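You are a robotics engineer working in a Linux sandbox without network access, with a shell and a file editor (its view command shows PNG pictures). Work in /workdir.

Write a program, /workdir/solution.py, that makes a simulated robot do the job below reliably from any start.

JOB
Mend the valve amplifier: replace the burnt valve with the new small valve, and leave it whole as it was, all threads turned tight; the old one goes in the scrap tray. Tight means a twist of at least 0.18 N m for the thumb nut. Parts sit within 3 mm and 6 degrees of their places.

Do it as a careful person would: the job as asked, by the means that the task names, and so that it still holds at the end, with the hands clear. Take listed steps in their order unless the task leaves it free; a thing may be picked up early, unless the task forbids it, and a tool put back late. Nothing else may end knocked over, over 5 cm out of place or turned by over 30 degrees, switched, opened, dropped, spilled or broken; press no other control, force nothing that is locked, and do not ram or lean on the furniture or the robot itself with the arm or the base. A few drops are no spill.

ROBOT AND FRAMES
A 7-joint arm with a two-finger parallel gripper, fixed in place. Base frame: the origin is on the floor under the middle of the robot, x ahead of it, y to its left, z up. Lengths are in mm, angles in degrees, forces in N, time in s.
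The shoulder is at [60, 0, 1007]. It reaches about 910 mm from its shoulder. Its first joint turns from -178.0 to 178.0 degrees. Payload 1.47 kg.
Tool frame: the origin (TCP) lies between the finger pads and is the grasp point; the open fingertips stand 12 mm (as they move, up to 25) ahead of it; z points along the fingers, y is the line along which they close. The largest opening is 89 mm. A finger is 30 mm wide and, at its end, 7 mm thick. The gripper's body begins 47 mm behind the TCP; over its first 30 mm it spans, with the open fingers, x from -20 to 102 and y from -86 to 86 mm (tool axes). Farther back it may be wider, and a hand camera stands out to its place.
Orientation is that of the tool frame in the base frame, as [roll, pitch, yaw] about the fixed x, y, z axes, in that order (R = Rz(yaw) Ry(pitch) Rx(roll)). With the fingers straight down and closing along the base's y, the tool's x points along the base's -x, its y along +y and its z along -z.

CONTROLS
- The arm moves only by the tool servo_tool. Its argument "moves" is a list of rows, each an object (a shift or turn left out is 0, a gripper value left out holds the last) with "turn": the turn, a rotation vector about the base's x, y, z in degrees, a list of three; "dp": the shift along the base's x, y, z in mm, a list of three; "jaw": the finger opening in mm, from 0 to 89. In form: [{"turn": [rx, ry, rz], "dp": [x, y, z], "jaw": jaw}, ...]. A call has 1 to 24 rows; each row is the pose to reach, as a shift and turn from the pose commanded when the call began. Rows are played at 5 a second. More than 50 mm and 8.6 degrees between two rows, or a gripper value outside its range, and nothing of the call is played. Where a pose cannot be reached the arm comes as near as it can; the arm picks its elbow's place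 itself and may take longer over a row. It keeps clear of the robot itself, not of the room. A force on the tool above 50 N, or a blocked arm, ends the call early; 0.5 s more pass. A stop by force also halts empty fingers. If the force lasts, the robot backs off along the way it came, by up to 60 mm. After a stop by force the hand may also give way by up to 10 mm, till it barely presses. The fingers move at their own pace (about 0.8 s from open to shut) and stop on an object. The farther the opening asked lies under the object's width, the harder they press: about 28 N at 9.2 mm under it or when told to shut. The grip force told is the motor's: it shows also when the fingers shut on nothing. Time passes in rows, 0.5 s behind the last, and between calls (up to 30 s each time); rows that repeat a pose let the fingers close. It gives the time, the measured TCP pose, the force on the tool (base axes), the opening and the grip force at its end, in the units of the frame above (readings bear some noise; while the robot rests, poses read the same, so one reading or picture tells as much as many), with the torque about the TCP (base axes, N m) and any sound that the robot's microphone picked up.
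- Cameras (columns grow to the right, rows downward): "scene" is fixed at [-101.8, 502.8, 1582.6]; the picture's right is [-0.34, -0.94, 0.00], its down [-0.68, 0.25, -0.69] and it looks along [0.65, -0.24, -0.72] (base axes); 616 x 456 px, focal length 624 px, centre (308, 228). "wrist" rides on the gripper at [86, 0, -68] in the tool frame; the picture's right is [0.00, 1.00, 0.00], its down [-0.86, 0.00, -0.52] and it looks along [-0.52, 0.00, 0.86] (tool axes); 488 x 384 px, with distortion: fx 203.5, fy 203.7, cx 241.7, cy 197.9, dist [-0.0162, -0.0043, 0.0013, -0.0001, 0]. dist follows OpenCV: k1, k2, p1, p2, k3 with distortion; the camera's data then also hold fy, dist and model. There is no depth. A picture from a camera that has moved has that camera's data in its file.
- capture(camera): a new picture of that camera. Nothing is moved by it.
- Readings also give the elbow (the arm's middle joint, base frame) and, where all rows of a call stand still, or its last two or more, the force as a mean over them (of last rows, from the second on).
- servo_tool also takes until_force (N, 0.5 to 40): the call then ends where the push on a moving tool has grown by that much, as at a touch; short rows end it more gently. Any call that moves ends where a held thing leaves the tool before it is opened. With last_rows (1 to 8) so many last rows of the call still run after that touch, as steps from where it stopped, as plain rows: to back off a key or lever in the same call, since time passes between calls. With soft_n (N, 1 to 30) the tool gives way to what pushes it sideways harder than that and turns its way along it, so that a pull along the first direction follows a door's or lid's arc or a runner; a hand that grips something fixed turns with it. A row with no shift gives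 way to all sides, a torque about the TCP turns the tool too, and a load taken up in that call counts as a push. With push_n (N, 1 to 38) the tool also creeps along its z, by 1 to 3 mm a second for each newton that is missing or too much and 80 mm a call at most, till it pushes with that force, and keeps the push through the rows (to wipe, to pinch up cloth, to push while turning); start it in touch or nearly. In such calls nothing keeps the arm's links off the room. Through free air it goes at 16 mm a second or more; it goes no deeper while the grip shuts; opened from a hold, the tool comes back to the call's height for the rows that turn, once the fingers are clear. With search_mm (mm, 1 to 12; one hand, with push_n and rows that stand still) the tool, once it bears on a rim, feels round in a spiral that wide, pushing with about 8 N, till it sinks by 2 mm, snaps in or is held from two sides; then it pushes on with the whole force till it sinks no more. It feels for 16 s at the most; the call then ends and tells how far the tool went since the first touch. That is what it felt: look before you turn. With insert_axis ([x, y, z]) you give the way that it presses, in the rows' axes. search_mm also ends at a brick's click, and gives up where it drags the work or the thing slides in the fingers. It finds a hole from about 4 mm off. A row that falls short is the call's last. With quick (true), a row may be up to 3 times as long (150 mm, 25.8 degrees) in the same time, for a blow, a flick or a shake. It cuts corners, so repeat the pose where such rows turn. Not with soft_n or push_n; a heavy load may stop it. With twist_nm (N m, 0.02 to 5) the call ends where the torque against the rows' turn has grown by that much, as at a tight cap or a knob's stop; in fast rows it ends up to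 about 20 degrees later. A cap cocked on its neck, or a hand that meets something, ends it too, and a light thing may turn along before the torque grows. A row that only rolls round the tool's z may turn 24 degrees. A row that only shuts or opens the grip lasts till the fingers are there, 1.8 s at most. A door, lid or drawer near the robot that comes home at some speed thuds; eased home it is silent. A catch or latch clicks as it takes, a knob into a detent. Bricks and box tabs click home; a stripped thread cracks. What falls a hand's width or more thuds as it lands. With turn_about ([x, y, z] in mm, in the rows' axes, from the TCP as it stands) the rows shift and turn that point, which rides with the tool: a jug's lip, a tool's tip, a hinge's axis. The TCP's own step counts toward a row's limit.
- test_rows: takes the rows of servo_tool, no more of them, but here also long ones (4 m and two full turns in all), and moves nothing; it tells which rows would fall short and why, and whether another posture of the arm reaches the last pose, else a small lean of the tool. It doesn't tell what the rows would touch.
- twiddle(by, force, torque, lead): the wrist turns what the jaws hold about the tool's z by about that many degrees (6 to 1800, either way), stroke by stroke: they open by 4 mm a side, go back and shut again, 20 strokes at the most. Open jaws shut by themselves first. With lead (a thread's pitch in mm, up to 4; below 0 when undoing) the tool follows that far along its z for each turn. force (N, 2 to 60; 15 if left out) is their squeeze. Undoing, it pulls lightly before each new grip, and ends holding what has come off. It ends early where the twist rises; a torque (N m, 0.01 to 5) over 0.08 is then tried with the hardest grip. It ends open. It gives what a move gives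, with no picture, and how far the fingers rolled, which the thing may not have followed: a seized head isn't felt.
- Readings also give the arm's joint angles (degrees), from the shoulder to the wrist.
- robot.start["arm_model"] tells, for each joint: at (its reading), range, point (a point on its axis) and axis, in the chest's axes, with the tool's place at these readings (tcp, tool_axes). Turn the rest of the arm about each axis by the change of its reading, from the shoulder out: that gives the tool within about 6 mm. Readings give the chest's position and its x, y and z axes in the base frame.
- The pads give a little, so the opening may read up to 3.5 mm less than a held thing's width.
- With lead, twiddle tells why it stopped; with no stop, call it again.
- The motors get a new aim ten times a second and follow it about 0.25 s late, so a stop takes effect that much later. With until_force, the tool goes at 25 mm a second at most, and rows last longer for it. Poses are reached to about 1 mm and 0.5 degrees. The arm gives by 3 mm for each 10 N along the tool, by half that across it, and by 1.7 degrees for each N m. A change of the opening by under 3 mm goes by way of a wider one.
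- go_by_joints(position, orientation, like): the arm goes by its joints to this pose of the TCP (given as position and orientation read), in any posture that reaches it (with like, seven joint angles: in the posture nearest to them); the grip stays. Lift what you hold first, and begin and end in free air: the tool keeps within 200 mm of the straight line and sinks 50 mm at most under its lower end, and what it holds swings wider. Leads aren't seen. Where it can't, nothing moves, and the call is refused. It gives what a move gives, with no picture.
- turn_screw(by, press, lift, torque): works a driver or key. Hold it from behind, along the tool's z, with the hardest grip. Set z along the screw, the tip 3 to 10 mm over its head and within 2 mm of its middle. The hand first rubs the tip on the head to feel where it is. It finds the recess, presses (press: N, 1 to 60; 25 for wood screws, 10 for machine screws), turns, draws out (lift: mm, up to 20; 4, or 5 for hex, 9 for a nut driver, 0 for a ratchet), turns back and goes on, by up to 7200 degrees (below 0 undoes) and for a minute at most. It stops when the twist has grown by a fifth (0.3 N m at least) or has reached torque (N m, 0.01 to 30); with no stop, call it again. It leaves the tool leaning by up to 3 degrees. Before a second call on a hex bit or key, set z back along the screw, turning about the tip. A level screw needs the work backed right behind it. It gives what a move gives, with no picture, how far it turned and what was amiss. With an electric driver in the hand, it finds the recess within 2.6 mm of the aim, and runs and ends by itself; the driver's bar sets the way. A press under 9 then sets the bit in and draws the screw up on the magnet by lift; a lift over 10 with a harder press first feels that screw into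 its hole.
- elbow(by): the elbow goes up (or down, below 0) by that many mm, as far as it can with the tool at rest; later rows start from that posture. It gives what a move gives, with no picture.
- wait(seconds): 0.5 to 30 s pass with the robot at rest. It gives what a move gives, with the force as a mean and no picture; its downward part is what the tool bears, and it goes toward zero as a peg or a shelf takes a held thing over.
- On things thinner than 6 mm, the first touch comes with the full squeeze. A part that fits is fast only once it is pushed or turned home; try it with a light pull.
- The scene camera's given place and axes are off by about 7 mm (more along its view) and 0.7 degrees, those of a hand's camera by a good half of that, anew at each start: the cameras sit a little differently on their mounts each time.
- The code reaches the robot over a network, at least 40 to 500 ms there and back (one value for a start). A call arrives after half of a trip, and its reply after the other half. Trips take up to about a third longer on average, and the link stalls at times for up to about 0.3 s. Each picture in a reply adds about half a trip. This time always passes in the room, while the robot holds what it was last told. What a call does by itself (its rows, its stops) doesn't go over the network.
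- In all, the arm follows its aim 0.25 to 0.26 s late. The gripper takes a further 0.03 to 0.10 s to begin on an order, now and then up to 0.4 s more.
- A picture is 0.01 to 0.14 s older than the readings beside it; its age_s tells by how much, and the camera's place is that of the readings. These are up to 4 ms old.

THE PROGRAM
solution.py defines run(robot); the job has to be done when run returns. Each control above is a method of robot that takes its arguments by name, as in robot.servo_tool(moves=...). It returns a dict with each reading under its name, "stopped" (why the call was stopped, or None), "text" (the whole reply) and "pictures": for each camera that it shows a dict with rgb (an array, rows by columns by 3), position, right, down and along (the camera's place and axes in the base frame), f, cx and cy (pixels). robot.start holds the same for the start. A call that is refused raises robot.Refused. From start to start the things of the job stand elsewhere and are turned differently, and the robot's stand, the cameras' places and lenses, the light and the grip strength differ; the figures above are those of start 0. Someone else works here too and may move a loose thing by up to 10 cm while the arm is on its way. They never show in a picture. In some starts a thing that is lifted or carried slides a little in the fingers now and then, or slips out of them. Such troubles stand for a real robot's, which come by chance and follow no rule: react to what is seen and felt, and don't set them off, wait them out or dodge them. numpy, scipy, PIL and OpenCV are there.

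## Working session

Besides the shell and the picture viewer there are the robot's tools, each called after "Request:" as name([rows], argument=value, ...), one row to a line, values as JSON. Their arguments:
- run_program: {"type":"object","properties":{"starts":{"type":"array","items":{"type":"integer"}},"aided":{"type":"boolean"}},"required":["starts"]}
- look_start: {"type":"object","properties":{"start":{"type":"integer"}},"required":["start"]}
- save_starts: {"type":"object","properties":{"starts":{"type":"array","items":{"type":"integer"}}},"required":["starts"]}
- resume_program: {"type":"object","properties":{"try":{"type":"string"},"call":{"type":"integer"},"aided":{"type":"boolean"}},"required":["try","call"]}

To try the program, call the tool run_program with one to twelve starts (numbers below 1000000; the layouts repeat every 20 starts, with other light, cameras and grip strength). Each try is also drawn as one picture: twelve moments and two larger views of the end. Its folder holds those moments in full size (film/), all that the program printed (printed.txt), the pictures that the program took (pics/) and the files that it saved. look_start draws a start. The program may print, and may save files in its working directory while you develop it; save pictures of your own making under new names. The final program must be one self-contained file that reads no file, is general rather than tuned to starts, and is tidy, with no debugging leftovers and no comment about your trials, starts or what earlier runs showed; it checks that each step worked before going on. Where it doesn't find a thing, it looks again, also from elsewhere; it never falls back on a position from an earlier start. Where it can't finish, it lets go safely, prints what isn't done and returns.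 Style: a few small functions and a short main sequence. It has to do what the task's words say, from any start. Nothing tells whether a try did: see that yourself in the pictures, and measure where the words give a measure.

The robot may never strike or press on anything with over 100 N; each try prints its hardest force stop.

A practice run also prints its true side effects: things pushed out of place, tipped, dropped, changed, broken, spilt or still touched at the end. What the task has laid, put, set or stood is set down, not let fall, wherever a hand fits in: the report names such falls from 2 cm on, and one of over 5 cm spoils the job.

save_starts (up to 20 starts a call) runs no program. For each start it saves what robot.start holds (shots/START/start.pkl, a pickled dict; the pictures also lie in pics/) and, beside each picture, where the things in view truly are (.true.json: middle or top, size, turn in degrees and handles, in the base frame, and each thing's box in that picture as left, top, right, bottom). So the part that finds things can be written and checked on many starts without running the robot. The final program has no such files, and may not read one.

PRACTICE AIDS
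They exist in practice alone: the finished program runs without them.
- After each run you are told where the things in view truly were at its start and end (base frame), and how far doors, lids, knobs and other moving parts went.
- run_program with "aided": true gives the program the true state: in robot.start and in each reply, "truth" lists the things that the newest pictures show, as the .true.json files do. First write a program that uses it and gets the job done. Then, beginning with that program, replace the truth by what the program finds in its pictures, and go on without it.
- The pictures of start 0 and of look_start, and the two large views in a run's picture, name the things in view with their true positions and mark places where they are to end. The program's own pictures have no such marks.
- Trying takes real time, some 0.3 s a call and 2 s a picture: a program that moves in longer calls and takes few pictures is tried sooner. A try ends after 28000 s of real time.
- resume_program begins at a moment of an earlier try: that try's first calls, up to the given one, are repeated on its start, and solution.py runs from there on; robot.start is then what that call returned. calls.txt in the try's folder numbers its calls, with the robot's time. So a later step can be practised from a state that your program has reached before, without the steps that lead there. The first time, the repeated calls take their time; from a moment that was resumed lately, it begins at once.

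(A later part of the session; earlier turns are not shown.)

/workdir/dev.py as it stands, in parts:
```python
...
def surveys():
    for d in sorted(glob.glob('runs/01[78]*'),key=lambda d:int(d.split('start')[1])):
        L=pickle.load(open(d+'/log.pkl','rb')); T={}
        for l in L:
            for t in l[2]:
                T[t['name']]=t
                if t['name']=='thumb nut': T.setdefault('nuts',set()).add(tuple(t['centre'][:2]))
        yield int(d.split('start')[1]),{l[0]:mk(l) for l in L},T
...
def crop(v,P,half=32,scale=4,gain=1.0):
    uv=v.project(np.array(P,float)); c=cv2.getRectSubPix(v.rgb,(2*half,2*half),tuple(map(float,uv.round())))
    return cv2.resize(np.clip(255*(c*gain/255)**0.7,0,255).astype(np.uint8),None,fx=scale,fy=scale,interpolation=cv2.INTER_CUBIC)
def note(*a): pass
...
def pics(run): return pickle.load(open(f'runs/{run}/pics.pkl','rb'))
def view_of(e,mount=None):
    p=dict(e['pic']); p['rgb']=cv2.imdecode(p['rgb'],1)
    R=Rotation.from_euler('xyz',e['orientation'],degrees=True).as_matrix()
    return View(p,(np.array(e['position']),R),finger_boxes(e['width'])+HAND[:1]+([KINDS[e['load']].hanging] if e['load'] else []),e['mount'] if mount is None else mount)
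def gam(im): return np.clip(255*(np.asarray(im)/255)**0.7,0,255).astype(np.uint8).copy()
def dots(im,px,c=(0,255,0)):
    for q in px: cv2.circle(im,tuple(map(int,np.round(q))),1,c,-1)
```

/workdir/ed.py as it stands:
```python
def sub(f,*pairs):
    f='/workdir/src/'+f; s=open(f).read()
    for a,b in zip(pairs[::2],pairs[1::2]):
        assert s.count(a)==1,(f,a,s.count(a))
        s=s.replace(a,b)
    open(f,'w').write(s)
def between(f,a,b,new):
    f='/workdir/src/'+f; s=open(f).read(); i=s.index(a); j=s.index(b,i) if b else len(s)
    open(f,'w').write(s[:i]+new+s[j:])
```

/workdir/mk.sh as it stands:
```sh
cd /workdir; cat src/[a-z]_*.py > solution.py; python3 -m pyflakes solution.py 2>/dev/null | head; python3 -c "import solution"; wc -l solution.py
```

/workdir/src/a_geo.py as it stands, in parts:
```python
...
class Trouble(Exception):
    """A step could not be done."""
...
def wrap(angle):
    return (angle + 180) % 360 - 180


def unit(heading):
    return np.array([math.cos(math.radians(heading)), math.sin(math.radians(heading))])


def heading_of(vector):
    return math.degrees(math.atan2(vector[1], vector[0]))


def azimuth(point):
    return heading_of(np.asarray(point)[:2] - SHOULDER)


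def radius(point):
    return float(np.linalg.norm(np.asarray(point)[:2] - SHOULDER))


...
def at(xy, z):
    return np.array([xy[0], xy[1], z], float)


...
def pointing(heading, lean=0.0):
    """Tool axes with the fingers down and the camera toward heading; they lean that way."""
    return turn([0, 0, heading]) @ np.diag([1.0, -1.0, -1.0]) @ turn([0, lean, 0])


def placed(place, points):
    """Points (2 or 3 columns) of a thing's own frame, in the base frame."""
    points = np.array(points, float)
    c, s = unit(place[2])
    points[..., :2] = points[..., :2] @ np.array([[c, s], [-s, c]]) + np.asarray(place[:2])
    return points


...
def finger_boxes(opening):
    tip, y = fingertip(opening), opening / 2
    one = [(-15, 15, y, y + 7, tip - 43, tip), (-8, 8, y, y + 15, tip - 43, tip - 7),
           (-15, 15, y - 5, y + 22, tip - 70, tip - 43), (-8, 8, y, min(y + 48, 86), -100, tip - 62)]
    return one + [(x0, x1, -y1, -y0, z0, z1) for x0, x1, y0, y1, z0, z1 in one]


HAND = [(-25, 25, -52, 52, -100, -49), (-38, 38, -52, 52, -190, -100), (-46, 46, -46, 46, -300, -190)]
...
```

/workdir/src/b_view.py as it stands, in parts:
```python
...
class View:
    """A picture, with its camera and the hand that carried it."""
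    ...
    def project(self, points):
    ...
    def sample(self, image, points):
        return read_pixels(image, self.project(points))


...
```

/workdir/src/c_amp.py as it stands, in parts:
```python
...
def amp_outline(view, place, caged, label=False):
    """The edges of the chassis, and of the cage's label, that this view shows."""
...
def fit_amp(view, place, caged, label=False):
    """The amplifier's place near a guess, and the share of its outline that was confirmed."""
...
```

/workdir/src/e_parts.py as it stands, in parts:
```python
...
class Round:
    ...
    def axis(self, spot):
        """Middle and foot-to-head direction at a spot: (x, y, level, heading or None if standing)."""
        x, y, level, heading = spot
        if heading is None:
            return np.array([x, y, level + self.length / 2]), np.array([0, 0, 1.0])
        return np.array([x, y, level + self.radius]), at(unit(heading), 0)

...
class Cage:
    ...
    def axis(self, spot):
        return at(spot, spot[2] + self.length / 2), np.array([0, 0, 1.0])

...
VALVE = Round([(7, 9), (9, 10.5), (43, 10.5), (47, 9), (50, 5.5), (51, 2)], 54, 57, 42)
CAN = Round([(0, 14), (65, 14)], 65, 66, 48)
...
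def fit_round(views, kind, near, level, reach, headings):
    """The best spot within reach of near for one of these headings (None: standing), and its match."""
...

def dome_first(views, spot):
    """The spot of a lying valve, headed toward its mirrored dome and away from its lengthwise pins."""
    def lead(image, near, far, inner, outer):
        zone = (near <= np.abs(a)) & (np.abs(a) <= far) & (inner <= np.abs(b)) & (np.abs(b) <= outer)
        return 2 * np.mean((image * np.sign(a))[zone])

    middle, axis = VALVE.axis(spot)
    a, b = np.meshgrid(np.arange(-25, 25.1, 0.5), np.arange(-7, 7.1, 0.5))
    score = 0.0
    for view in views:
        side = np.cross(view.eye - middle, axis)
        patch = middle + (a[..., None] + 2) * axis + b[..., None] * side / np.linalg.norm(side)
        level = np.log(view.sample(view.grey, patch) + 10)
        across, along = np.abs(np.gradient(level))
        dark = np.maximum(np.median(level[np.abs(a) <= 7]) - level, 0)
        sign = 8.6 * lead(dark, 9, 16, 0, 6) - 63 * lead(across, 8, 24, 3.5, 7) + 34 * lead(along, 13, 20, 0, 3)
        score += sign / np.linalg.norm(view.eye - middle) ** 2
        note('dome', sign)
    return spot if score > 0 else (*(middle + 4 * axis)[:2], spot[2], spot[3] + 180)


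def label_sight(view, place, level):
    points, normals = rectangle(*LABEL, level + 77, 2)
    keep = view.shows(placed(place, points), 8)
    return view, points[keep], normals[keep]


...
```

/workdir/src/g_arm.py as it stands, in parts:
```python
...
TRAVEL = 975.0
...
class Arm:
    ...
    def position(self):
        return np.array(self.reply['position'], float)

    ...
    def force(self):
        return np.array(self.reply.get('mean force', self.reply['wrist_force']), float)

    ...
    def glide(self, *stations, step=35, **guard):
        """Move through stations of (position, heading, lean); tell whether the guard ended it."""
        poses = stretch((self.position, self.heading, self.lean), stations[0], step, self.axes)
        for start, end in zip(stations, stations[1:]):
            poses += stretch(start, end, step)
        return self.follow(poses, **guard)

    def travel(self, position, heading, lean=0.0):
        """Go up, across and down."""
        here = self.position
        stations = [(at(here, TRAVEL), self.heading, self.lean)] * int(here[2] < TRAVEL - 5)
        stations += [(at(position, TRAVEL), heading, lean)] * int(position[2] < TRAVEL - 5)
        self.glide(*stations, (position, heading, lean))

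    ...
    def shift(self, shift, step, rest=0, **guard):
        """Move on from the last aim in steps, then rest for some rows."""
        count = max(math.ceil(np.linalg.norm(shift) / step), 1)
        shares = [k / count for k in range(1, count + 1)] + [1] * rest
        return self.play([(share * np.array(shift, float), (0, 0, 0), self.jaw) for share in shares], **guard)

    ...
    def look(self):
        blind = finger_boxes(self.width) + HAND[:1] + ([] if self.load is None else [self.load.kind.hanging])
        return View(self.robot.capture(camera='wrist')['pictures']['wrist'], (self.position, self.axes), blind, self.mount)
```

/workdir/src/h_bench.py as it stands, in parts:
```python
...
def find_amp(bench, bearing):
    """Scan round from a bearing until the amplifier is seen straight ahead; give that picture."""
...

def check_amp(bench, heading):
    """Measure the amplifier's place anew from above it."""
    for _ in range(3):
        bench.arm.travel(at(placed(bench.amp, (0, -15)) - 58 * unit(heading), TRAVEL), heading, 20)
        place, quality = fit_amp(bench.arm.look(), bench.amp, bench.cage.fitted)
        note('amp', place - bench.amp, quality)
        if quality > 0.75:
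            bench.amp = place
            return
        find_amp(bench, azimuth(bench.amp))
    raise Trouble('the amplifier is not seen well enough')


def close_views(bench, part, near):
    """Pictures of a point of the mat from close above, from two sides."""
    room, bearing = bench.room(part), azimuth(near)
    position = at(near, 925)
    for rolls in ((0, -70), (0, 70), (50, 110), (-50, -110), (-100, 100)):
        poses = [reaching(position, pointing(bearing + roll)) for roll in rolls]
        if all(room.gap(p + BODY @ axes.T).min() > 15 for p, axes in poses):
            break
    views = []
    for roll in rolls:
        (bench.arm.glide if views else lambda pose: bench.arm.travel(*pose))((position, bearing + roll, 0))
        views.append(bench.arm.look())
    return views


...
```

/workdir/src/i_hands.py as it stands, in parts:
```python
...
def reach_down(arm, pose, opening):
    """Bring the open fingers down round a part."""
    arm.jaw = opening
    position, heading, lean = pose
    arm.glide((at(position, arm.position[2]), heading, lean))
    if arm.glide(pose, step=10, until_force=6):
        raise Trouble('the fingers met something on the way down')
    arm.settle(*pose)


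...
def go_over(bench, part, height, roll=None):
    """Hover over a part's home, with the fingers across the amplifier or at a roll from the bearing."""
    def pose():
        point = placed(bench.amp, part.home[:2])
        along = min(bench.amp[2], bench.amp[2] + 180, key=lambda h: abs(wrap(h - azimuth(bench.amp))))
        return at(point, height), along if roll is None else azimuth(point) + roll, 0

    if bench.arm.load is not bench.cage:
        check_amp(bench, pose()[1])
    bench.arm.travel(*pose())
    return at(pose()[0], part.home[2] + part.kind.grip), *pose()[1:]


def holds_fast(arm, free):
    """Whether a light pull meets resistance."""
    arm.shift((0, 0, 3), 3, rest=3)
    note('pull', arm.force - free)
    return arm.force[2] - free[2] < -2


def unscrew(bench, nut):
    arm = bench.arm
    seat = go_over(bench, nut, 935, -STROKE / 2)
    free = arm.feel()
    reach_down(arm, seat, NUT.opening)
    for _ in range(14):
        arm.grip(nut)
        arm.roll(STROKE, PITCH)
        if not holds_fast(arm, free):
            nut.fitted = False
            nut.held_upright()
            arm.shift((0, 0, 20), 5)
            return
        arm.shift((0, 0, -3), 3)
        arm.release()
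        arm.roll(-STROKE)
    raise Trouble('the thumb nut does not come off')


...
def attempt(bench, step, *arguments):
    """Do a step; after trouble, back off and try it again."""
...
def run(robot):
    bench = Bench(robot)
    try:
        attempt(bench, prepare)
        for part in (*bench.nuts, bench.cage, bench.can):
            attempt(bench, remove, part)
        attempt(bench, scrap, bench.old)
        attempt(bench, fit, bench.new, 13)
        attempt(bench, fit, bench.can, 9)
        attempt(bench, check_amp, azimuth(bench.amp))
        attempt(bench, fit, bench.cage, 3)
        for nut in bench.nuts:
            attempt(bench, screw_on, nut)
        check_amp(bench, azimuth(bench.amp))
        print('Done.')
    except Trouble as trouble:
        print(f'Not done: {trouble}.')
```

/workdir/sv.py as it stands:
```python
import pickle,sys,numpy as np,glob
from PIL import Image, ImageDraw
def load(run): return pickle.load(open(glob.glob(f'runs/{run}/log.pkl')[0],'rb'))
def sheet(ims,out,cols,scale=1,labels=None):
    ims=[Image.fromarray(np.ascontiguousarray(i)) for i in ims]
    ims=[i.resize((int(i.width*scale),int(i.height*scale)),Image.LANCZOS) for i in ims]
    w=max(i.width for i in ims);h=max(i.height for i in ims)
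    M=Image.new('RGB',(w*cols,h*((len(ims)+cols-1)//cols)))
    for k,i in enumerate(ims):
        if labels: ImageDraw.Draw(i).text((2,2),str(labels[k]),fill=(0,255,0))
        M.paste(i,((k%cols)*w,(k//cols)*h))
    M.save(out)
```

```bash
cd /workdir && grep -h "# amp" runs/023_start{0,1,3,12,13}/log.txt | cut -c1-70 | awk 'NR%3==1' | head -30; cat > /tmp/v.py <<'EOF'
from dev import *
ims=[]
for r in ('023_start0','023_start3','023_start12','023_start13'):
    P=[e for e in pics(r) if e['where'].endswith('check_amp>look')]
    e=P[-1] if '12' in r else P[0]; v=view_of(e); im=gam(v.rgb)
    s=amp_outline(v,e['amp'],e['caged']); dots(im,v.project(placed(e['amp'],s[1]))); print(len(s[1]),np.sum(s[2][:,0]!=0),np.sum(s[2][:,1]!=0))
    ims.append(im)
sheet(ims,'view/a.png',2)
EOF
PYTHONPATH=. python3 /tmp/v.py
```

```text
  # amp [0.00 0.00 0.00] 0.00
  # amp [0.00 0.00 0.00] 0.00
  # amp [0.00 0.00 0.00] 0.00
  # amp [0.00 0.00 0.00] 0.00
  # amp [0.00 0.00 0.00] 0.00
  # amp [0.00 0.00 0.00] 0.00
  # amp [0.00 0.00 0.00] 0.00
  # amp [0.00 0.00 0.00] 0.00
  # amp [0.00 0.00 0.00] 0.00
  # amp [0.12 -0.10 -0.11] 0.95
  # amp [0.00 0.00 0.00] 0.00
  # amp [0.00 0.00 0.00] 0.00
  # amp [0.00 0.00 0.00] 0.00
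  # amp [0.26 -0.17 -0.05] 0.93
  # amp [0.00 0.00 0.00] 0.00
  # amp [0.00 0.00 0.00] 0.00
  # amp [0.00 0.00 0.00] 0.00Traceback (most recent call last):
  File "/tmp/v.py", line 1, in <module>
    from dev import *
  File "/workdir/dev.py", line 2, in <module>
    for f in sorted(glob.glob('/workdir/src/[a-y]_*.py')): exec(compile(open(f).read(),f,'exec'))
                                                           ~~~~^^^^^^^^^^^^^^^^^^^^^^^^^^^^^^^^^^
  File "/workdir/src/a_geo.py", line 9, in <module>
    import cv2
ModuleNotFoundError: No module named 'cv2'
```

View /workdir/view/a.png

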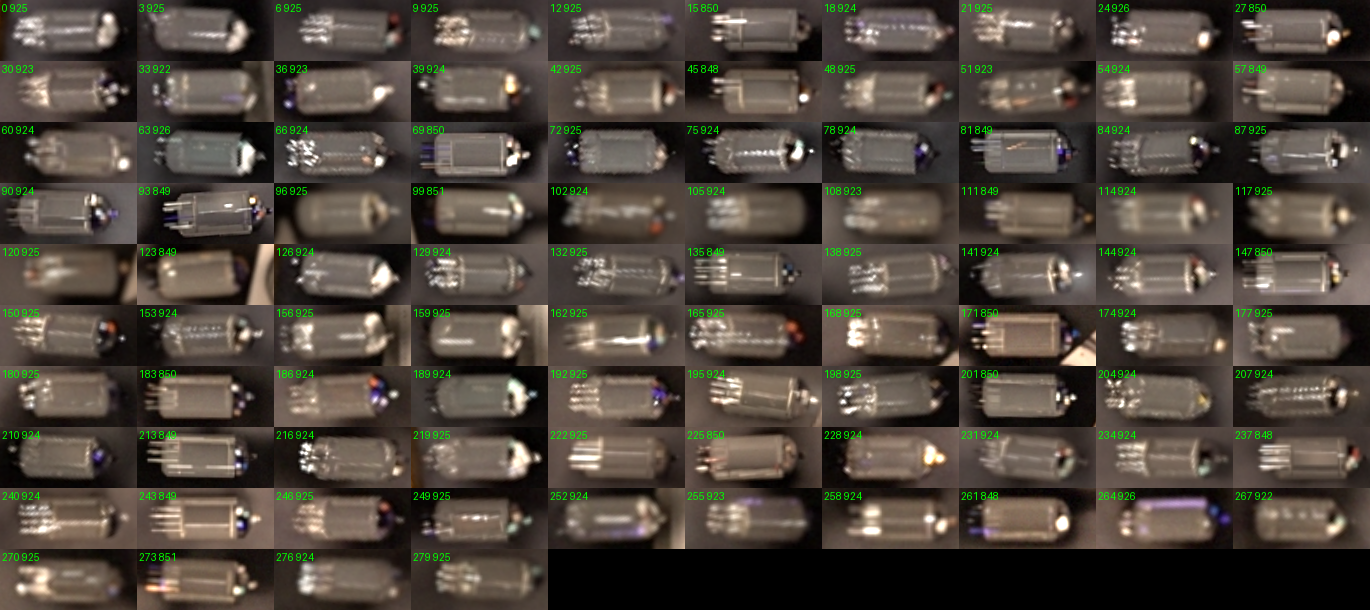

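```bash
cd /workdir && cp /tmp/v.py v.py && python3 v.py; echo $PYTHONPATH
```

```text
21 11 10
21 11 10
20 10 10
69 10 59
```

View /workdir/view/a.png

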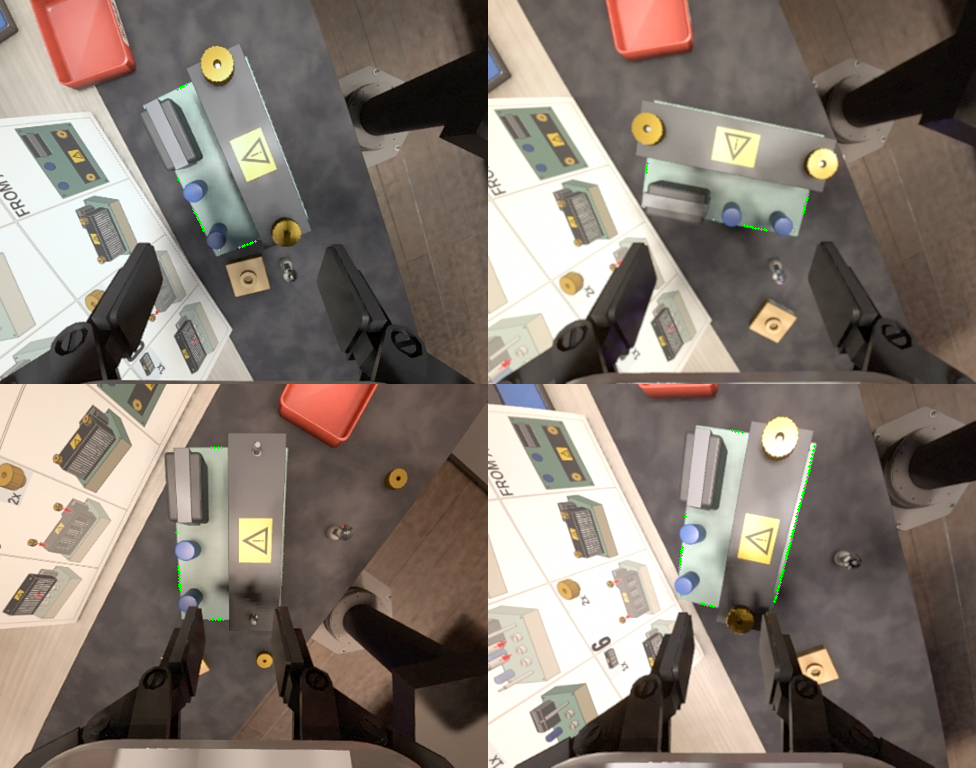

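```bash
cd /workdir && cat > v.py <<'EOF'
from dev import *
e=[e for e in pics('023_start0') if e['where'].endswith('check_amp>look')][0]
amp=np.array([500,400,-46.])
for caged in (True,False):
  for cy in (-40,-50,-60):
   for z in (975,1000):
    r=[]
    for rel in range(0,360,30):
        h=amp[2]+rel; pos=at(placed(amp,(0,cy))-58*unit(h),z); R=pointing(h,20)
        p=dict(e['pic']); p['rgb']=np.zeros((384,488,3)); p['position']=pos+R@np.array([86,0,-68.]); p['right']=R@np.array([0,1.,0]); p['down']=R@np.array([-.856,0,-.517]); p['along']=R@np.array([-.517,0,.856])
        v=View(p,(pos,R),finger_boxes(25)+HAND[:1]+[CAN.hanging])
        s=amp_outline(v,amp,caged); r.append((int(np.sum(s[2][:,0]!=0)),int(np.sum(s[2][:,1]!=0))))
    print(caged,cy,z,' '.join('%d/%d'%x for x in r))
EOF
python3 v.py; grep -n "TROUBLE the fingers" -B9 -A12 runs/023_start9/log.txt | sed 's/ J\[[^]]*\]//' | cut -c1-200;  grep -n "TROUBLE the thumb" -B9 -A12 runs/023_start13/log.txt | sed 's/ J\[[^]]*\]//' | cut -c1-200
```

```text
True -40 975 5/46 10/43 11/56 11/64 11/56 10/43 7/46 8/64 8/63 11/54 5/55 5/61
True -40 1000 9/46 11/44 13/56 13/64 13/56 11/44 9/46 10/64 10/63 11/55 7/55 7/63
True -50 975 8/46 9/44 11/62 11/64 11/62 9/44 8/46 9/64 9/63 11/54 6/55 6/61
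True -50 1000 9/46 9/45 11/63 11/64 11/63 9/45 9/46 9/64 9/63 11/54 6/55 6/62
True -60 975 10/46 11/46 13/64 13/64 13/64 11/46 10/46 10/64 11/63 13/54 8/54 7/63
True -60 1000 10/46 10/47 13/64 13/64 13/64 10/47 10/46 9/64 12/63 15/54 9/55 6/62
False -40 975 20/46 34/43 41/56 41/64 41/56 34/43 22/46 29/64 38/63 41/54 35/55 26/61
False -40 1000 23/46 33/44 41/56 41/64 41/56 33/44 23/46 28/64 40/63 41/55 37/55 25/63
False -50 975 23/46 36/44 41/62 41/64 41/62 36/44 23/46 26/64 35/63 41/54 32/55 23/61
False -50 1000 26/46 35/45 41/63 41/64 41/63 35/45 26/46 25/64 37/63 41/54 34/55 22/62
False -60 975 26/46 39/46 41/64 41/64 41/64 39/46 26/46 24/64 33/63 41/54 30/54 21/63
False -60 1000 30/46 40/47 43/64 43/64 43/64 40/47 30/46 24/64 36/63 43/54 33/55 21/62
39-34 prepare>pick>locate>inspect>side_view>glide t79 [368.8 529.2 848.4] F[0.20 -0.30 -0.10] T0.0 w88.9 
40-35 prepare>pick>locate>inspect>side_view>look PIC 15 amplifier[438 403 819 -55 0] cage[415 387 838 -55 0] valve[372 530 761 -57 90] nut[372 449 884 -55 0] nut[458 324 884 -55 0] scrap[604 253 754 -
41-36 prepare>pick>locate>inspect>side_view>glide t81 [369.4 528.5 926.0] F[0.70 0.50 -0.80] T-0.03 w88.9 
42-  # dome 0.32
43-  # dome -1.04
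44-  # dome -0.54
45-  # grasp new valve [373.8 530.8 750.0 211.0] [[369.5 528.3 780.0] 31.0 0] 29.0 -90
46-37 prepare>pick>reach_down>glide t85 [369.4 528.3 926.5] F[-0.40 0.70 0.20] T-0.01 w28.9 
47-38 prepare>pick>reach_down>glide t92 [369.3 528.3 781.0] F[0.00 1.00 0.60] T0.0 w28.9 stopped in row 16: the force on the tool changed by as much as was asked; the commanded pose now lies on the ro
48:  # TROUBLE the fingers met something on the way down
49-39 glide t95 [369.1 527.6 975.4] F[-0.20 -0.30 -1.10] T0.01 w28.9 
50-40 prepare>survey>find_amp>overview>travel>glide t98 [318.1 404.8 1140.5] F[0.10 -0.40 -0.20] T0.02 w28.9 
51-41 prepare>survey>find_amp>overview>look PIC 16 amplifier[438 403 819 -55 0] cage[415 387 838 -55 0] valve[372 530 761 -57 90] nut[372 449 884 -55 0] nut[458 324 884 -55 0] scrap[604 253 754 -23 0]
52-42 prepare>survey>find_amp>overview>travel>glide t100 [388.9 350.6 1139.1] F[-0.40 -0.20 -0.80] T0.0 w28.9 
53-43 prepare>survey>find_amp>overview>look PIC 17 amplifier[438 403 819 -55 0] cage[415 387 838 -55 0] valve[372 530 761 -57 90] nut[372 449 884 -55 0] nut[458 324 884 -55 0] scrap[604 253 754 -23 0]
54-44 prepare>survey>travel>glide t104 [414.7 386.4 1060.0] F[-0.30 0.20 0.20] T0.0 w28.9 
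55-45 prepare>survey>look PIC 18 amplifier[438 403 819 -55 0] cage[415 387 838 -55 0] valve[372 530 761 -57 90] nut[372 449 884 -55 0] nut[458 324 884 -55 0] scrap[604 253 754 -23 0] leaflet[542 621 8
56-46 prepare>survey>travel>glide t108 [414.6 387.7 975.1] F[0.30 -0.40 0.60] T-0.05 w28.9 
57-47 prepare>survey>look PIC 19 amplifier[438 403 819 -55 0] cage[415 387 838 -55 0] valve[372 530 761 -57 90] nut[372 449 884 -55 0] nut[458 324 884 -55 0] scrap[604 253 754 -23 0] holder[291 515 76
58-48 prepare>survey>travel>glide t112 [414.3 386.2 975.1] F[-0.30 -0.80 0.10] T-0.05 w28.9 
59-49 prepare>survey>look PIC 20 amplifier[438 403 819 -55 0] cage[415 387 838 -55 0] valve[372 530 761 -57 90] can[393 420 833 -55 0] nut[372 449 884 -55 0] nut[458 324 884 -55 0] scrap[604 253 754 -
60-50 prepare>survey>travel>glide t116 [414.4 387.0 975.0] F[-0.50 0.30 0.30] T0.01 w28.9 
144-127 remove>unscrew>reach_down>glide t242 [523.3 377.3 903.9] F[-1.20 0.50 0.10] T0.0 w41.8 
145-128 remove>unscrew>reach_down>settle t243 [522.4 377.8 904.1] F[-0.30 1.10 -0.20] T0.01 w41.8 
146-129 remove>unscrew>grip>set_jaw t244 [522.3 377.1 904.0] F[1.31 0.54 0.02] T0.01 w26.0 
147-130 remove>unscrew>roll t247 [522.8 376.4 904.5] F[2.80 0.70 1.30] T0.02 w26.0 
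148-131 remove>unscrew>holds_fast>shift t248 [522.8 376.4 904.5] F[2.91 -0.78 -1.57] T-0.01 w26.0 
149-  # pull [2.63 -0.78 -1.21]
150-132 remove>unscrew>shift t249 [518.5 375.5 912.5] F[1.10 3.60 -18.4] T0.0 w26.0 
151-  # park thumb nut [290.2 488.8 750.0 None] [290.2 488.8 777.0] 64.8 0
152-133 remove>park>travel>glide t251 [521.3 378.3 960.0] F[0.50 -0.80 1.70] T0.0 w14.6 stopped in row 3: the held thing left the tool; the commanded pose is now the measured one
153:  # TROUBLE the thumb nut slipped out of the fingers
154-134 glide t252 [520.1 379.5 973.0] F[-0.20 -0.40 -0.40] T0.03 w14.6 
155-135 remove>lift_off>go_over>check_amp>travel>glide t255 [532.2 395.8 974.6] F[0.40 0.60 0.00] T-0.06 w14.6 
156-136 remove>lift_off>go_over>check_amp>look PIC 16 amplifier[533 454 819 -80 0] cage[505 450 838 -80 0] valve[505 449 838 -80 0] valve[512 410 838 -80 0] valve[385 437 777 -137 0] can[499 489 833 -
157-  # amp [0.00 0.00 0.00] 0.00
158-137 remove>lift_off>go_over>check_amp>find_amp>overview>travel>glide t257 [405.8 333.9 1139.2] F[0.20 0.00 -0.30] T0.01 w14.6 
159-138 remove>lift_off>go_over>check_amp>find_amp>overview>look PIC 17 amplifier[533 454 819 -80 0] cage[505 450 838 -80 0] valve[505 449 838 -80 0] valve[512 410 838 -80 0] valve[385 437 777 -137 0]
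160-139 remove>lift_off>go_over>check_amp>travel>glide t261 [530.2 398.6 978.0] F[-0.60 -0.50 0.40] T0.0 w14.6 
161-140 remove>lift_off>go_over>check_amp>look PIC 18 amplifier[533 454 819 -80 0] cage[505 450 838 -80 0] valve[505 449 838 -80 0] valve[512 410 838 -80 0] valve[385 437 777 -137 0] can[499 489 833 -
162-  # amp [0.00 0.00 0.00] 0.00
163-141 remove>lift_off>go_over>check_amp>find_amp>overview>travel>glide t264 [404.4 330.0 1138.9] F[0.40 -0.80 0.50] T0.04 w14.6 
164-142 remove>lift_off>go_over>check_amp>find_amp>overview>look PIC 19 amplifier[533 454 819 -80 0] cage[505 450 838 -80 0] valve[505 449 838 -80 0] valve[512 410 838 -80 0] valve[385 437 777 -137 0]
165-143 remove>lift_off>go_over>check_amp>travel>glide t267 [528.1 395.4 975.5] F[-0.70 0.20 0.00] T0.0 w14.6 
```

```bash
cd /workdir && grep -h "holds_fast" -B1 runs/023_start12/log.txt | grep -v "^--" | sed 's/ J\[[^]]*\]//; s/remove>unscrew>//' | cut -c1-100 | paste - - | awk '{print $6,$9, "->", $17,$20}' | tr '\n' ';'; grep -h "as was asked" runs/023_start9/log.txt | head -1 | cut -c100-; cat > v.py <<'EOF'
from dev import *
P=pics('023_start9'); ims=[]
for i in (13,14,15,27,28,29):
    e=P[i]; print(i,e['where'])
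    tv=[t for t in e['truth'] if t['name']=='small valve'][0]; v=view_of(e)
    ims.append(crop(v,tv['centre'],45,4))
sheet(ims,'view/a.png',3)
EOF
python3 v.py; grep -n "# dome\|# grasp\|# insp\|# park" runs/023_start9/log.txt runs/023_start4/log.txt | cut -c1-150
```

```text
903.7] 0.50] -> 903.7] -3.76];903.9] -0.10] -> 903.9] -4.99];905.0] 1.50] -> 905.0] -7.56];905.3] -0.30] -> 905.3] -5.40];906.7] 0.40] -> 906.7] -3.14];907.7] -0.20] -> 907.7] -6.15];908.5] 2.60] -> 908.5] -4.50];908.4] 1.20] -> 908.4] -2.94];908.7] -0.30] -> 908.7] -2.89];909.4] -0.20] -> 913.1] -0.56];903.2] 1.70] -> 903.2] -2.24];902.9] 0.50] -> 902.9] -2.65];904.0] -1.50] -> 904.0] -6.20];905.3] 1.20] -> 905.3] -2.90];905.0] 0.70] -> 905.0] -4.39];906.4] -0.30] -> 906.4] -2.27];906.6] -0.70] -> 906.6] -5.13];907.4] 2.30] -> 907.4] -3.31];908.3] 1.10] -> 908.3] -4.75];909.1] 0.90] -> 911.7] -1.02];0 48 28] stopped in row 16: the force on the tool changed by as much as was asked; the commanded pose now lies on the row's line, as far along as the tool got
13 prepare>pick>locate>inspect>close_views>look
14 prepare>pick>locate>inspect>close_views>look
15 prepare>pick>locate>inspect>side_view>look
27 prepare>search>inspect>close_views>look
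28 prepare>search>inspect>side_view>look
29 prepare>pick>locate>inspect>close_views>look
runs/023_start9/log.txt:25:  # inspect new valve [382.0 537.6] [370.0 529.1 750.0 214.0] 0.59
runs/023_start9/log.txt:29:  # dome -1.14
runs/023_start9/log.txt:30:  # dome -0.91
runs/023_start9/log.txt:31:  # dome 0.58
runs/023_start9/log.txt:37:  # inspect new valve [373.6 531.8 750.0 573.0] [369.1 528.5 750.0 30.0] 0.60
runs/023_start9/log.txt:42:  # dome 0.32
runs/023_start9/log.txt:43:  # dome -1.04
runs/023_start9/log.txt:44:  # dome -0.54
runs/023_start9/log.txt:45:  # grasp new valve [373.8 530.8 750.0 211.0] [[369.5 528.3 780.0] 31.0 0] 29.0 -90
runs/023_start9/log.txt:74:  # inspect new valve [382.0 537.7] [370.5 529.4 750.0 213.0] 0.60
runs/023_start9/log.txt:78:  # dome -0.79
runs/023_start9/log.txt:79:  # dome -2.26
runs/023_start9/log.txt:80:  # dome 1.20
runs/023_start9/log.txt:86:  # inspect new valve [373.2 531.5 750.0 571.0] [369.4 528.7 750.0 32.0] 0.65
runs/023_start9/log.txt:91:  # dome 0.54
runs/023_start9/log.txt:92:  # dome -0.90
runs/023_start9/log.txt:93:  # dome -1.60
runs/023_start9/log.txt:94:  # grasp new valve [373.6 530.6 750.0 212.0] [[369.3 527.9 780.0] 32.0 0] 29.0 -90
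runs/023_start9/log.txt:99:  # park new valve [301.8 331.1 750.0 -96.1] [301.3 326.1 780.0] 83.9 0
runs/023_start9/log.txt:112:  # inspect new valve [301.8 331.1 750.0 -96.1] [300.6 329.3 750.0 87.0] 0.49
runs/023_start9/log.txt:117:  # dome -1.95
runs/023_start9/log.txt:118:  # dome -1.59
runs/023_start9/log.txt:119:  # dome -6.39
runs/023_start9/log.txt:120:  # grasp new valve [301.3 326.6 750.0 443.0] [[300.6 320.6 777.0] 83.0 0] 42 90
runs/023_start9/log.txt:125:  # park new valve [301.8 331.1 750.0 -66.1] [299.4 336.5 777.0] -66.1 0
runs/023_start9/log.txt:139:  # inspect new valve [301.8 331.1 750.0 -66.1] [299.1 333.3 750.0 299.0] 0.46
runs/023_start9/log.txt:143:  # dome -1.86
runs/023_start9/log.txt:144:  # dome -1.54
runs/023_start9/log.txt:145:  # dome 0.34
runs/023_start9/log.txt:146:  # grasp new valve [298.5 334.8 750.0 650.0] [[303.4 321.2 779.6] 110.0 50] 42 -40
runs/023_start9/log.txt:153:  # park new valve [301.8 331.1 750.0 None] [294.1 348.5 791.5] 113.9 -40
runs/023_start4/log.txt:25:  # inspect new valve [295.5 614.9] [278.5 612.1 750.0 23.0] 0.59
runs/023_start4/log.txt:30:  # inspect new valve [278.5 612.1 750.0 23.0] [278.7 611.6 750.0 23.0] 0.60
runs/023_start4/log.txt:34:  # dome -1.66
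runs/023_start4/log.txt:35:  # dome 0.11
runs/023_start4/log.txt:36:  # dome -0.57
runs/023_start4/log.txt:41:  # inspect new valve [283.0 613.2 750.0 200.0] [279.7 612.0 750.0 201.0] 0.59
runs/023_start4/log.txt:45:  # dome 0.08
runs/023_start4/log.txt:46:  # dome 0.66
runs/023_start4/log.txt:47:  # dome 0.57
runs/023_start4/log.txt:48:  # grasp new valve [279.2 611.7 750.0 380.0] [[273.6 609.7 777.0] -160.0 0] 42 90
runs/023_start4/log.txt:54:  # park new valve [263.0 321.5 750.0 -92.3] [263.2 327.5 777.0] 87.7 0
runs/023_start4/log.txt:69:  # inspect new valve [263.0 321.5 750.0 -92.3] [263.0 326.0 750.0 84.0] 0.51
runs/023_start4/log.txt:74:  # dome -0.53
runs/023_start4/log.txt:75:  # dome -1.07
runs/023_start4/log.txt:76:  # dome -1.40
runs/023_start4/log.txt:77:  # grasp new valve [263.7 329.5 750.0 267.0] [[262.9 315.0 779.6] 87.0 50] 42 -40
runs/023_start4/log.txt:83:  # park new valve [231.2 353.4 750.0 None] [225.0 371.4 791.5] 109.2 -40
```

View /workdir/view/a.png

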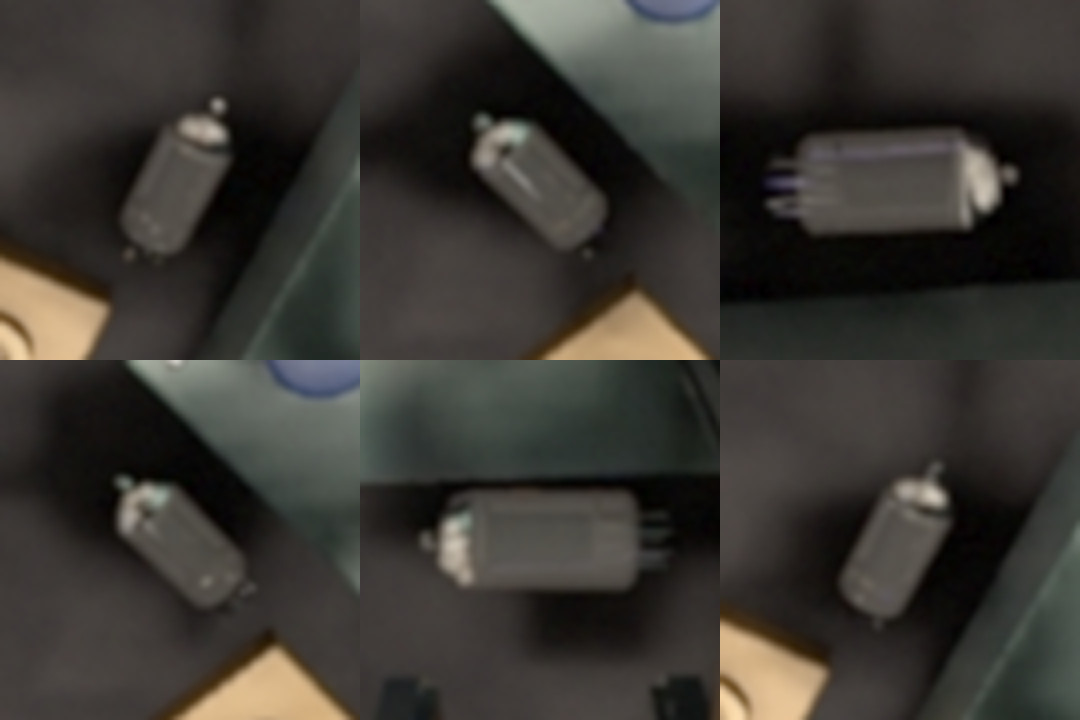

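```bash
cd /workdir && cat > t13.py <<'EOF'
from dev import *
D=[]
for d in sorted(glob.glob('runs/02[2-9]*')+glob.glob('runs/0[3-9]*')):
    try: P=pics(d[5:])
    except Exception: continue
    for i,e in enumerate(P):
        tv=[t for t in e['truth'] or [] if t['name']=='small valve']
        if len(tv)!=1 or e['load'] or e['position'][2]>930 or tv[0]['tilt']<80: continue
        tv=tv[0]; v=view_of(e); c=np.array(tv['centre'],float)
        if np.linalg.norm(c[:2]-e['position'][:2])>40: continue
        sp,m=fit_round([v],VALVE,c[:2],750,6,[tv['yaw']+90,tv['yaw']-90])
        mid,ax=VALVE.axis(sp); mid=mid+2*ax
        a=at(unit(tv['yaw']+(-90 if int(d.split('start')[1])%20==4 else 90)),0); a=ax*np.sign(ax@a)
        side=np.cross(v.eye-mid,a); side/=np.linalg.norm(side)
        Q=mid+np.arange(-34,34.1,0.5)[None,:,None]*a+np.arange(-15,15.1,0.5)[:,None,None]*side
        S=[]; note=lambda *x:S.append(x[1]); dome_first([v],(*(mid-2*a)[:2],750,heading_of(a)))
        D.append(dict(run=d[5:],i=i,c=tuple(c),z=e['position'][2],m=m,patch=v.sample(v.rgb,Q),off=mid-c,s=S[0],a=a))
pickle.dump(D,open('dome.pkl','wb')); print(len(D))
for r in sorted({x['run'] for x in D}): print(r,np.round([x['s'] for x in D if x['run']==r][:24],1))
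N=[x for x in D if x['z']<900]
ims=[np.clip(255*(x['patch']/(2.6*np.median(x['patch'][20:40,55:80])))**0.9,0,255).astype(np.uint8) for x in N]
sheet(ims,'view/a.png',10,1,[f"{x['s']:.1f} {x['off']@x['a']:.1f}" for k,x in enumerate(N)])
EOF
python3 t13.py
```

```text
Traceback (most recent call last):
  File "/workdir/t13.py", line 17, in <module>
    D.append(dict(run=d[5:],i=i,c=tuple(c),z=e['position'][2],m=m,patch=v.sample(v.rgb,Q),off=mid-c,s=S[0],a=a))
                                                                                                      ~^^^
IndexError: list index out of range
```

View /workdir/view/a.png

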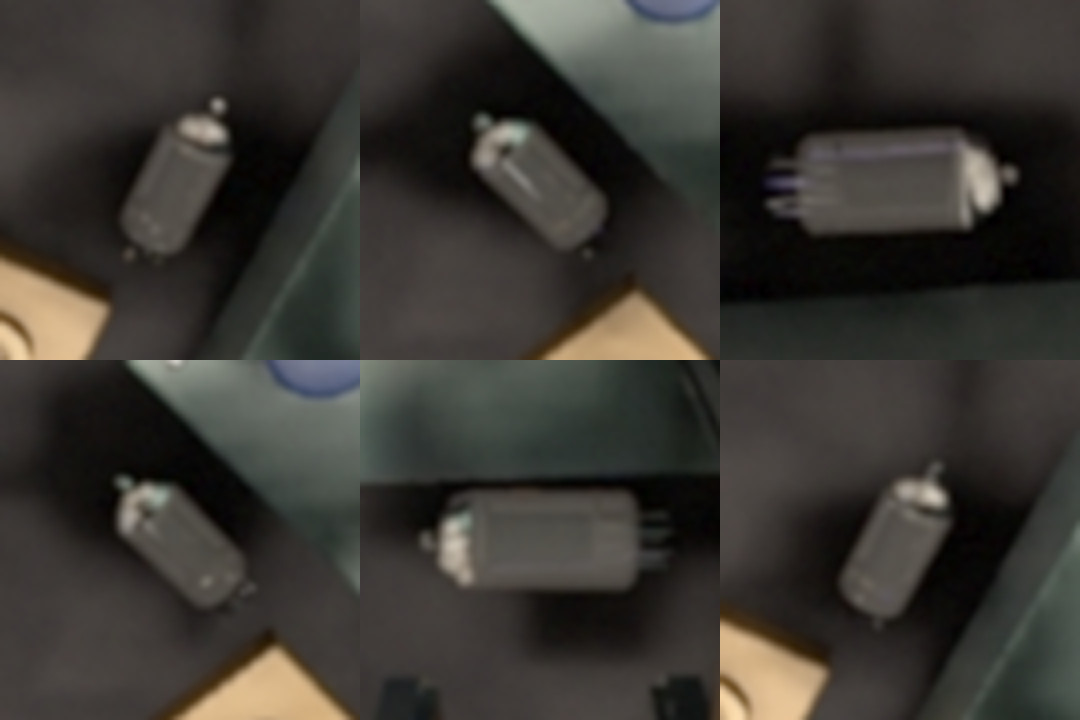

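```bash
cd /workdir && sed -i 's/S=\[\]; note=lambda \*x:S.append(x\[1\]);/S=[]; dev.note=lambda *x:S.append(x[1]);/; s/^from dev import \*/import dev\nfrom dev import */' t13.py && python3 t13.py
```

```text
311
022_start1004 [ 3.6  2.9  3.6  1.6  5.2  4.7  3.4  1.9  5.8  4.2  1.4  2.2  2.4  1.7
 -3.8  2.8  1.7  2.6  1.1  4.4  3.1  3.3  4.3  3.6]
022_start1006 [ 0.1  0.3  2.1  2.6 -0.1  1.7  1.2  4.8  2.5  3.3  0.2  1.1  3.2  0.8
  5.4  3.9  2.7  3.9  3.4  3.   1.5  4.2  3.3  6. ]
022_start1009 [ 0.8  2.5  2.2 -0.6  3.3  5.1  5.3  2.8 -0.4  2.5  0.1  5.3  6.1  7.6
  3.7  5.7  6.   4.4  6.6  6.8  5.9  5.3  3.5  7.6]
022_start1024 [-0.3 -1.6  2.5  1.5 -0.3  0.8  1.5  1.6  2.4  0.1  4.4  2.9  2.2  3.2
  1.5  1.8  1.3  0.7  1.   2.2  1.2  0.2  0.2  2.9]
022_start24 [1.9 1.  0.  0.3 0.5 6.3 5.3 9.2 2.6 4.3 4.5 8.8 1.8 3.8 2.1 4.4 4.1 4.5
 2.2 5.  6.5 6.4 4.2 6.2]
022_start26 [-0.3  1.  -0.6  1.6  3.5  1.2  3.1  4.2  2.8  1.2  1.1  1.8  2.7  4.7
  2.1  6.2  3.2  1.9  3.   2.5  0.2  0.3  3.5  5.5]
022_start29 [ 1.5  1.9  2.   2.7  2.7  7.1  2.1  5.9  1.8  7.2  5.1  0.   2.3  6.8
  6.   2.6  1.4  7.5  5.1  6.2 -0.1  7.4  4.4  4.9]
022_start4 [2.  4.4 1.3 0.7 6.4 5.6 3.2 2.3 2.7 4.  1.7 1.2 6.  3.7 3.2 3.9 6.5 5.3
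 4.1 5.9 3.5 5.3 6.9 4.3]
022_start6 [-0.8  1.4  1.   2.6  1.8  3.2  2.6  2.7 -1.   2.7  2.4  0.8 -0.8  4.
  2.5  2.6  0.6  1.2  3.2  0.8  0.   1.1  0.  -0.4]
023_start4 [ 3.2  0.  -1.   1.8 -0.5  3.5  2.2  1.3  0.4  1.4  2.4]
023_start9 [ 0.7 -1.2  0.8  0.6 -0.  -1.  -0.8 -1.2  0.4  0.3 -0.1 -2.   2.7 -0.3
  3.   2.7  2.8  1.1]
```

View /workdir/view/a.png

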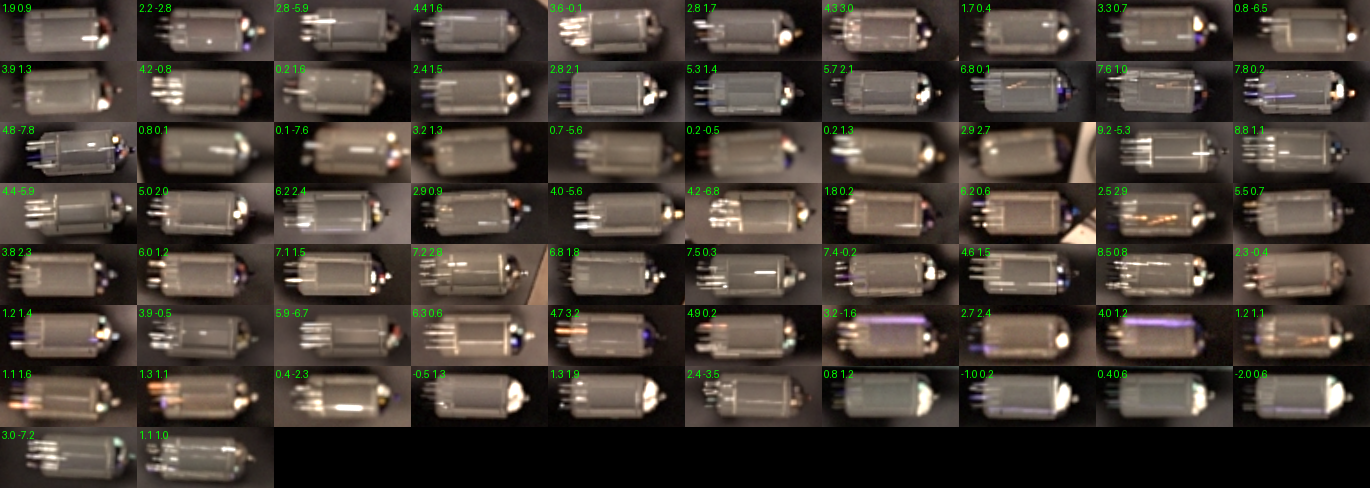

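```bash
cd /workdir && cat > t14.py <<'EOF'
import pickle,numpy as np,itertools,cv2
from scipy import ndimage
from scipy.optimize import minimize
D=pickle.load(open('dome.pkl','rb'))
A=np.arange(-34,34.1,0.5); B=np.arange(-15,15.1,0.5)
def maps(x):
    g=np.log(x['patch'].mean(2)+10)
    d=g-np.median(g[np.abs(B)<=7][:,np.abs(A)<=7]); gy,gx=np.abs(np.gradient(g))
    op=ndimage.grey_opening(d,(9,1)); 
    return dict(hi=np.maximum(d,0),lo=np.maximum(-d,0),ga=gx,gc=gy,dev=np.abs(d),blob=np.maximum(op,0),thin=d-op,ratio=(gx-gy)/(gx+gy+0.04),
      blob2=np.maximum(ndimage.grey_opening(d,(13,1)),0), thin2=np.minimum(d-ndimage.grey_opening(d,(7,1)),0.2))
X=[]
bins=[(6,13),(9,16),(13,20),(16,23),(20,27),(24,31),(8,24),(10,20),(13,28)]; bands=[(0,3),(0,7),(3.5,7),(7,9)]
for x in D:
    M=maps(x); r=[];names=[]
    for k,m in M.items():
        for a0,a1 in bins:
            for b0,b1 in bands:
                rows=m[(np.abs(B)>=b0)&(np.abs(B)<=b1)]
                r.append(rows[:,(A>=a0)&(A<=a1)].mean()-rows[:,(-A>=a0)&(-A<=a1)].mean()); names.append(f'{k} a{a0}-{a1} b{b0}-{b1}')
    X.append(r)
X=np.array(X); sd=np.sqrt((X**2).mean(0)); Z=X/sd
key=[(x['run'],x['c']) for x in D]; far=np.array([x['z']>900 for x in D]); runs=np.array([x['run'] for x in D])
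W=np.where(far,1,2.)*np.array([2 if r.startswith('023') else 1 for r in runs])
def fit(cols,idx=slice(None)):
    Y=Z[idx][:,cols]; w0=W[idx]/W[idx].sum()
    r=minimize(lambda w:(np.logaddexp(0,-Y@w)@w0+0.002*w@w, -(w0/(1+np.exp(Y@w)))@Y+0.004*w),np.zeros(len(cols)),jac=True); return r.x,r.fun
cols=[]
for k in range(5):
    best=min(range(Z.shape[1]),key=lambda c:fit(cols+[c])[1]); cols.append(best)
    for j in range(len(cols)): cols[j]=min(range(Z.shape[1]),key=lambda c:fit(cols[:j]+[c]+cols[j+1:])[1])
    w,l=fit(cols); s=np.zeros(len(D))
    for r in set(runs): s[runs==r]=Z[runs==r][:,cols]@fit(cols,runs!=r)[0]
    G={}
    for kk,v,f in zip(key,s,far): G.setdefault(kk,[]).append(v*(1 if f else 2.5))
    print([names[c] for c in cols],np.round(w/sd[cols],1),'loss %.3f'%l,'wrong far',(s[far]<0).sum(),'/',far.sum(),'near',(s[~far]<0).sum(),'min',np.round(sorted(np.mean(v) for v in G.values())[:4],1))
EOF
time python3 t14.py
```

```text
['thin2 a13-28 b3.5-7'] [-98.2] loss 0.206 wrong far 16 / 239 near 1 min [0.7 1.  1.  1. ]
['thin2 a13-28 b0-7', 'ga a13-28 b0-3'] [-112.    43.7] loss 0.126 wrong far 12 / 239 near 0 min [0.4 0.7 1.2 1.7]
['thin2 a16-23 b0-3', 'ga a13-28 b0-3', 'thin2 a13-28 b3.5-7'] [-36.1  45.  -72.7] loss 0.103 wrong far 9 / 239 near 0 min [1.3 1.6 1.6 1.9]
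['thin2 a16-23 b0-3', 'ga a13-28 b0-3', 'thin2 a13-28 b3.5-7', 'ratio a13-20 b3.5-7'] [-33.6  37.8 -66.1   6.1] loss 0.091 wrong far 9 / 239 near 0 min [1.3 2.  2.1 2.2]
['thin2 a13-20 b0-3', 'ga a13-20 b0-3', 'thin2 a13-28 b3.5-7', 'gc a13-28 b0-3', 'thin2 a13-28 b3.5-7'] [-46.8  22.4 -52.5  25.2 -52.5] loss 0.077 wrong far 1 / 239 near 0 min [2.2 2.6 3.  3.4]
real	0m15.160s
user	0m15.310s
sys	0m0.048s
```

```bash
cd /workdir && cat > /tmp/e1.py <<'EOF'
from ed import *
between('e_parts.py','def dome_first','def label_sight','''def dome_first(views, spot):
    """The spot of a lying valve, headed toward the crosswise rim of its dome, away from its thin pins."""
    middle, axis = VALVE.axis(spot)
    a, b = np.meshgrid(np.arange(-28, 28.1, 0.5), np.arange(-10, 10.1, 0.5))
    ends, lead = np.sign(a) * (np.abs(a) >= 13), 0.0
    for view in views:
        side = np.cross(view.eye - middle, axis)
        patch = middle + (a[..., None] + 2) * axis + b[..., None] * side / np.linalg.norm(side)
        level = np.log(view.sample(view.grey, patch) + 10)
        rim = np.abs(np.gradient(level, axis=1)) * ends
        pins = np.minimum(ndimage.white_tophat(level, (7, 1)), 0.2) * ends
        lead += (rim[np.abs(b) <= 3].mean() - 2.5 * pins[np.abs(b) <= 7].mean()) / np.sum((view.eye - middle) ** 2)
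        note('dome', 80 * (rim[np.abs(b) <= 3].mean() - 2.5 * pins[np.abs(b) <= 7].mean()))
    return spot if lead > 0 else (*(middle + 4 * axis)[:2], spot[2], spot[3] + 180)


''')
between('h_bench.py','def check_amp','def close_views','''def check_amp(bench):
    """Measure the amplifier's place anew, with the camera over its front edge."""
    for _ in range(3):
        heading = bench.amp[2] + 90
        bench.arm.travel(at(placed(bench.amp, (0, -118)), TRAVEL), heading, 20)
        place, quality = fit_amp(bench.arm.look(), bench.amp, bench.cage.fitted)
        note('amp', place - bench.amp, quality)
        if quality > 0.75:
            bench.amp = place
            return
        find_amp(bench, azimuth(bench.amp))
    raise Trouble('the amplifier is not seen well enough')


''')
sub('i_hands.py','check_amp(bench, pose()[1])','check_amp(bench)','attempt(bench, check_amp, azimuth(bench.amp))','attempt(bench, check_amp)','check_amp(bench, azimuth(bench.amp))','check_amp(bench)',
'''    arm.shift((0, 0, 3), 3, rest=3)
    note('pull', arm.force - free)
    return arm.force[2] - free[2] < -2
''','''    before = arm.position[2]
    arm.shift((0, 0, 4), 4, rest=2)
    note('pull', arm.force - free, arm.position[2] - before)
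    return arm.force[2] - free[2] < -3 or arm.position[2] - before < 1.5
''','''            return
        arm.shift((0, 0, -3), 3)''','''            return
        arm.shift((0, 0, -4), 4)''','''            arm.shift((0, 0, -3), 3)
            nut.fitted''','''            arm.shift((0, 0, -4), 4)
            nut.fitted''',
'''    if arm.glide(pose, step=10, until_force=6):
''','''    if arm.glide(pose, step=10, until_force=6):
        if arm.position[2] < position[2] + 4:
            return
''')
EOF
python3 /tmp/e1.py && bash mk.sh; python3 - <<'EOF'
from dev import *
for s,V,T in surveys():
    A=T['valve amplifier']; amp=np.array([*A['centre'][:2],A['yaw']]); p=placed(amp,(0,-118))
    print(s,int(radius(p)),int(wrap(amp[2]+90-azimuth(p))),end=' | ')
EOF
```

```text
1333 solution.py
0 481 2 | 1 383 -8 | 2 444 -12 | 3 510 63 | 4 425 -11 | 5 394 8 | 6 432 14 | 7 504 18 | 8 276 -18 | 9 437 -15 | 10 444 -7 | 11 376 -37 | 12 558 35 | 13 562 -39 | 14 577 57 | 15 450 10 | 16 463 -62 | 17 400 0 | 18 421 9 | 19 434 47 | 24 425 -9 | 26 432 14 | 
```

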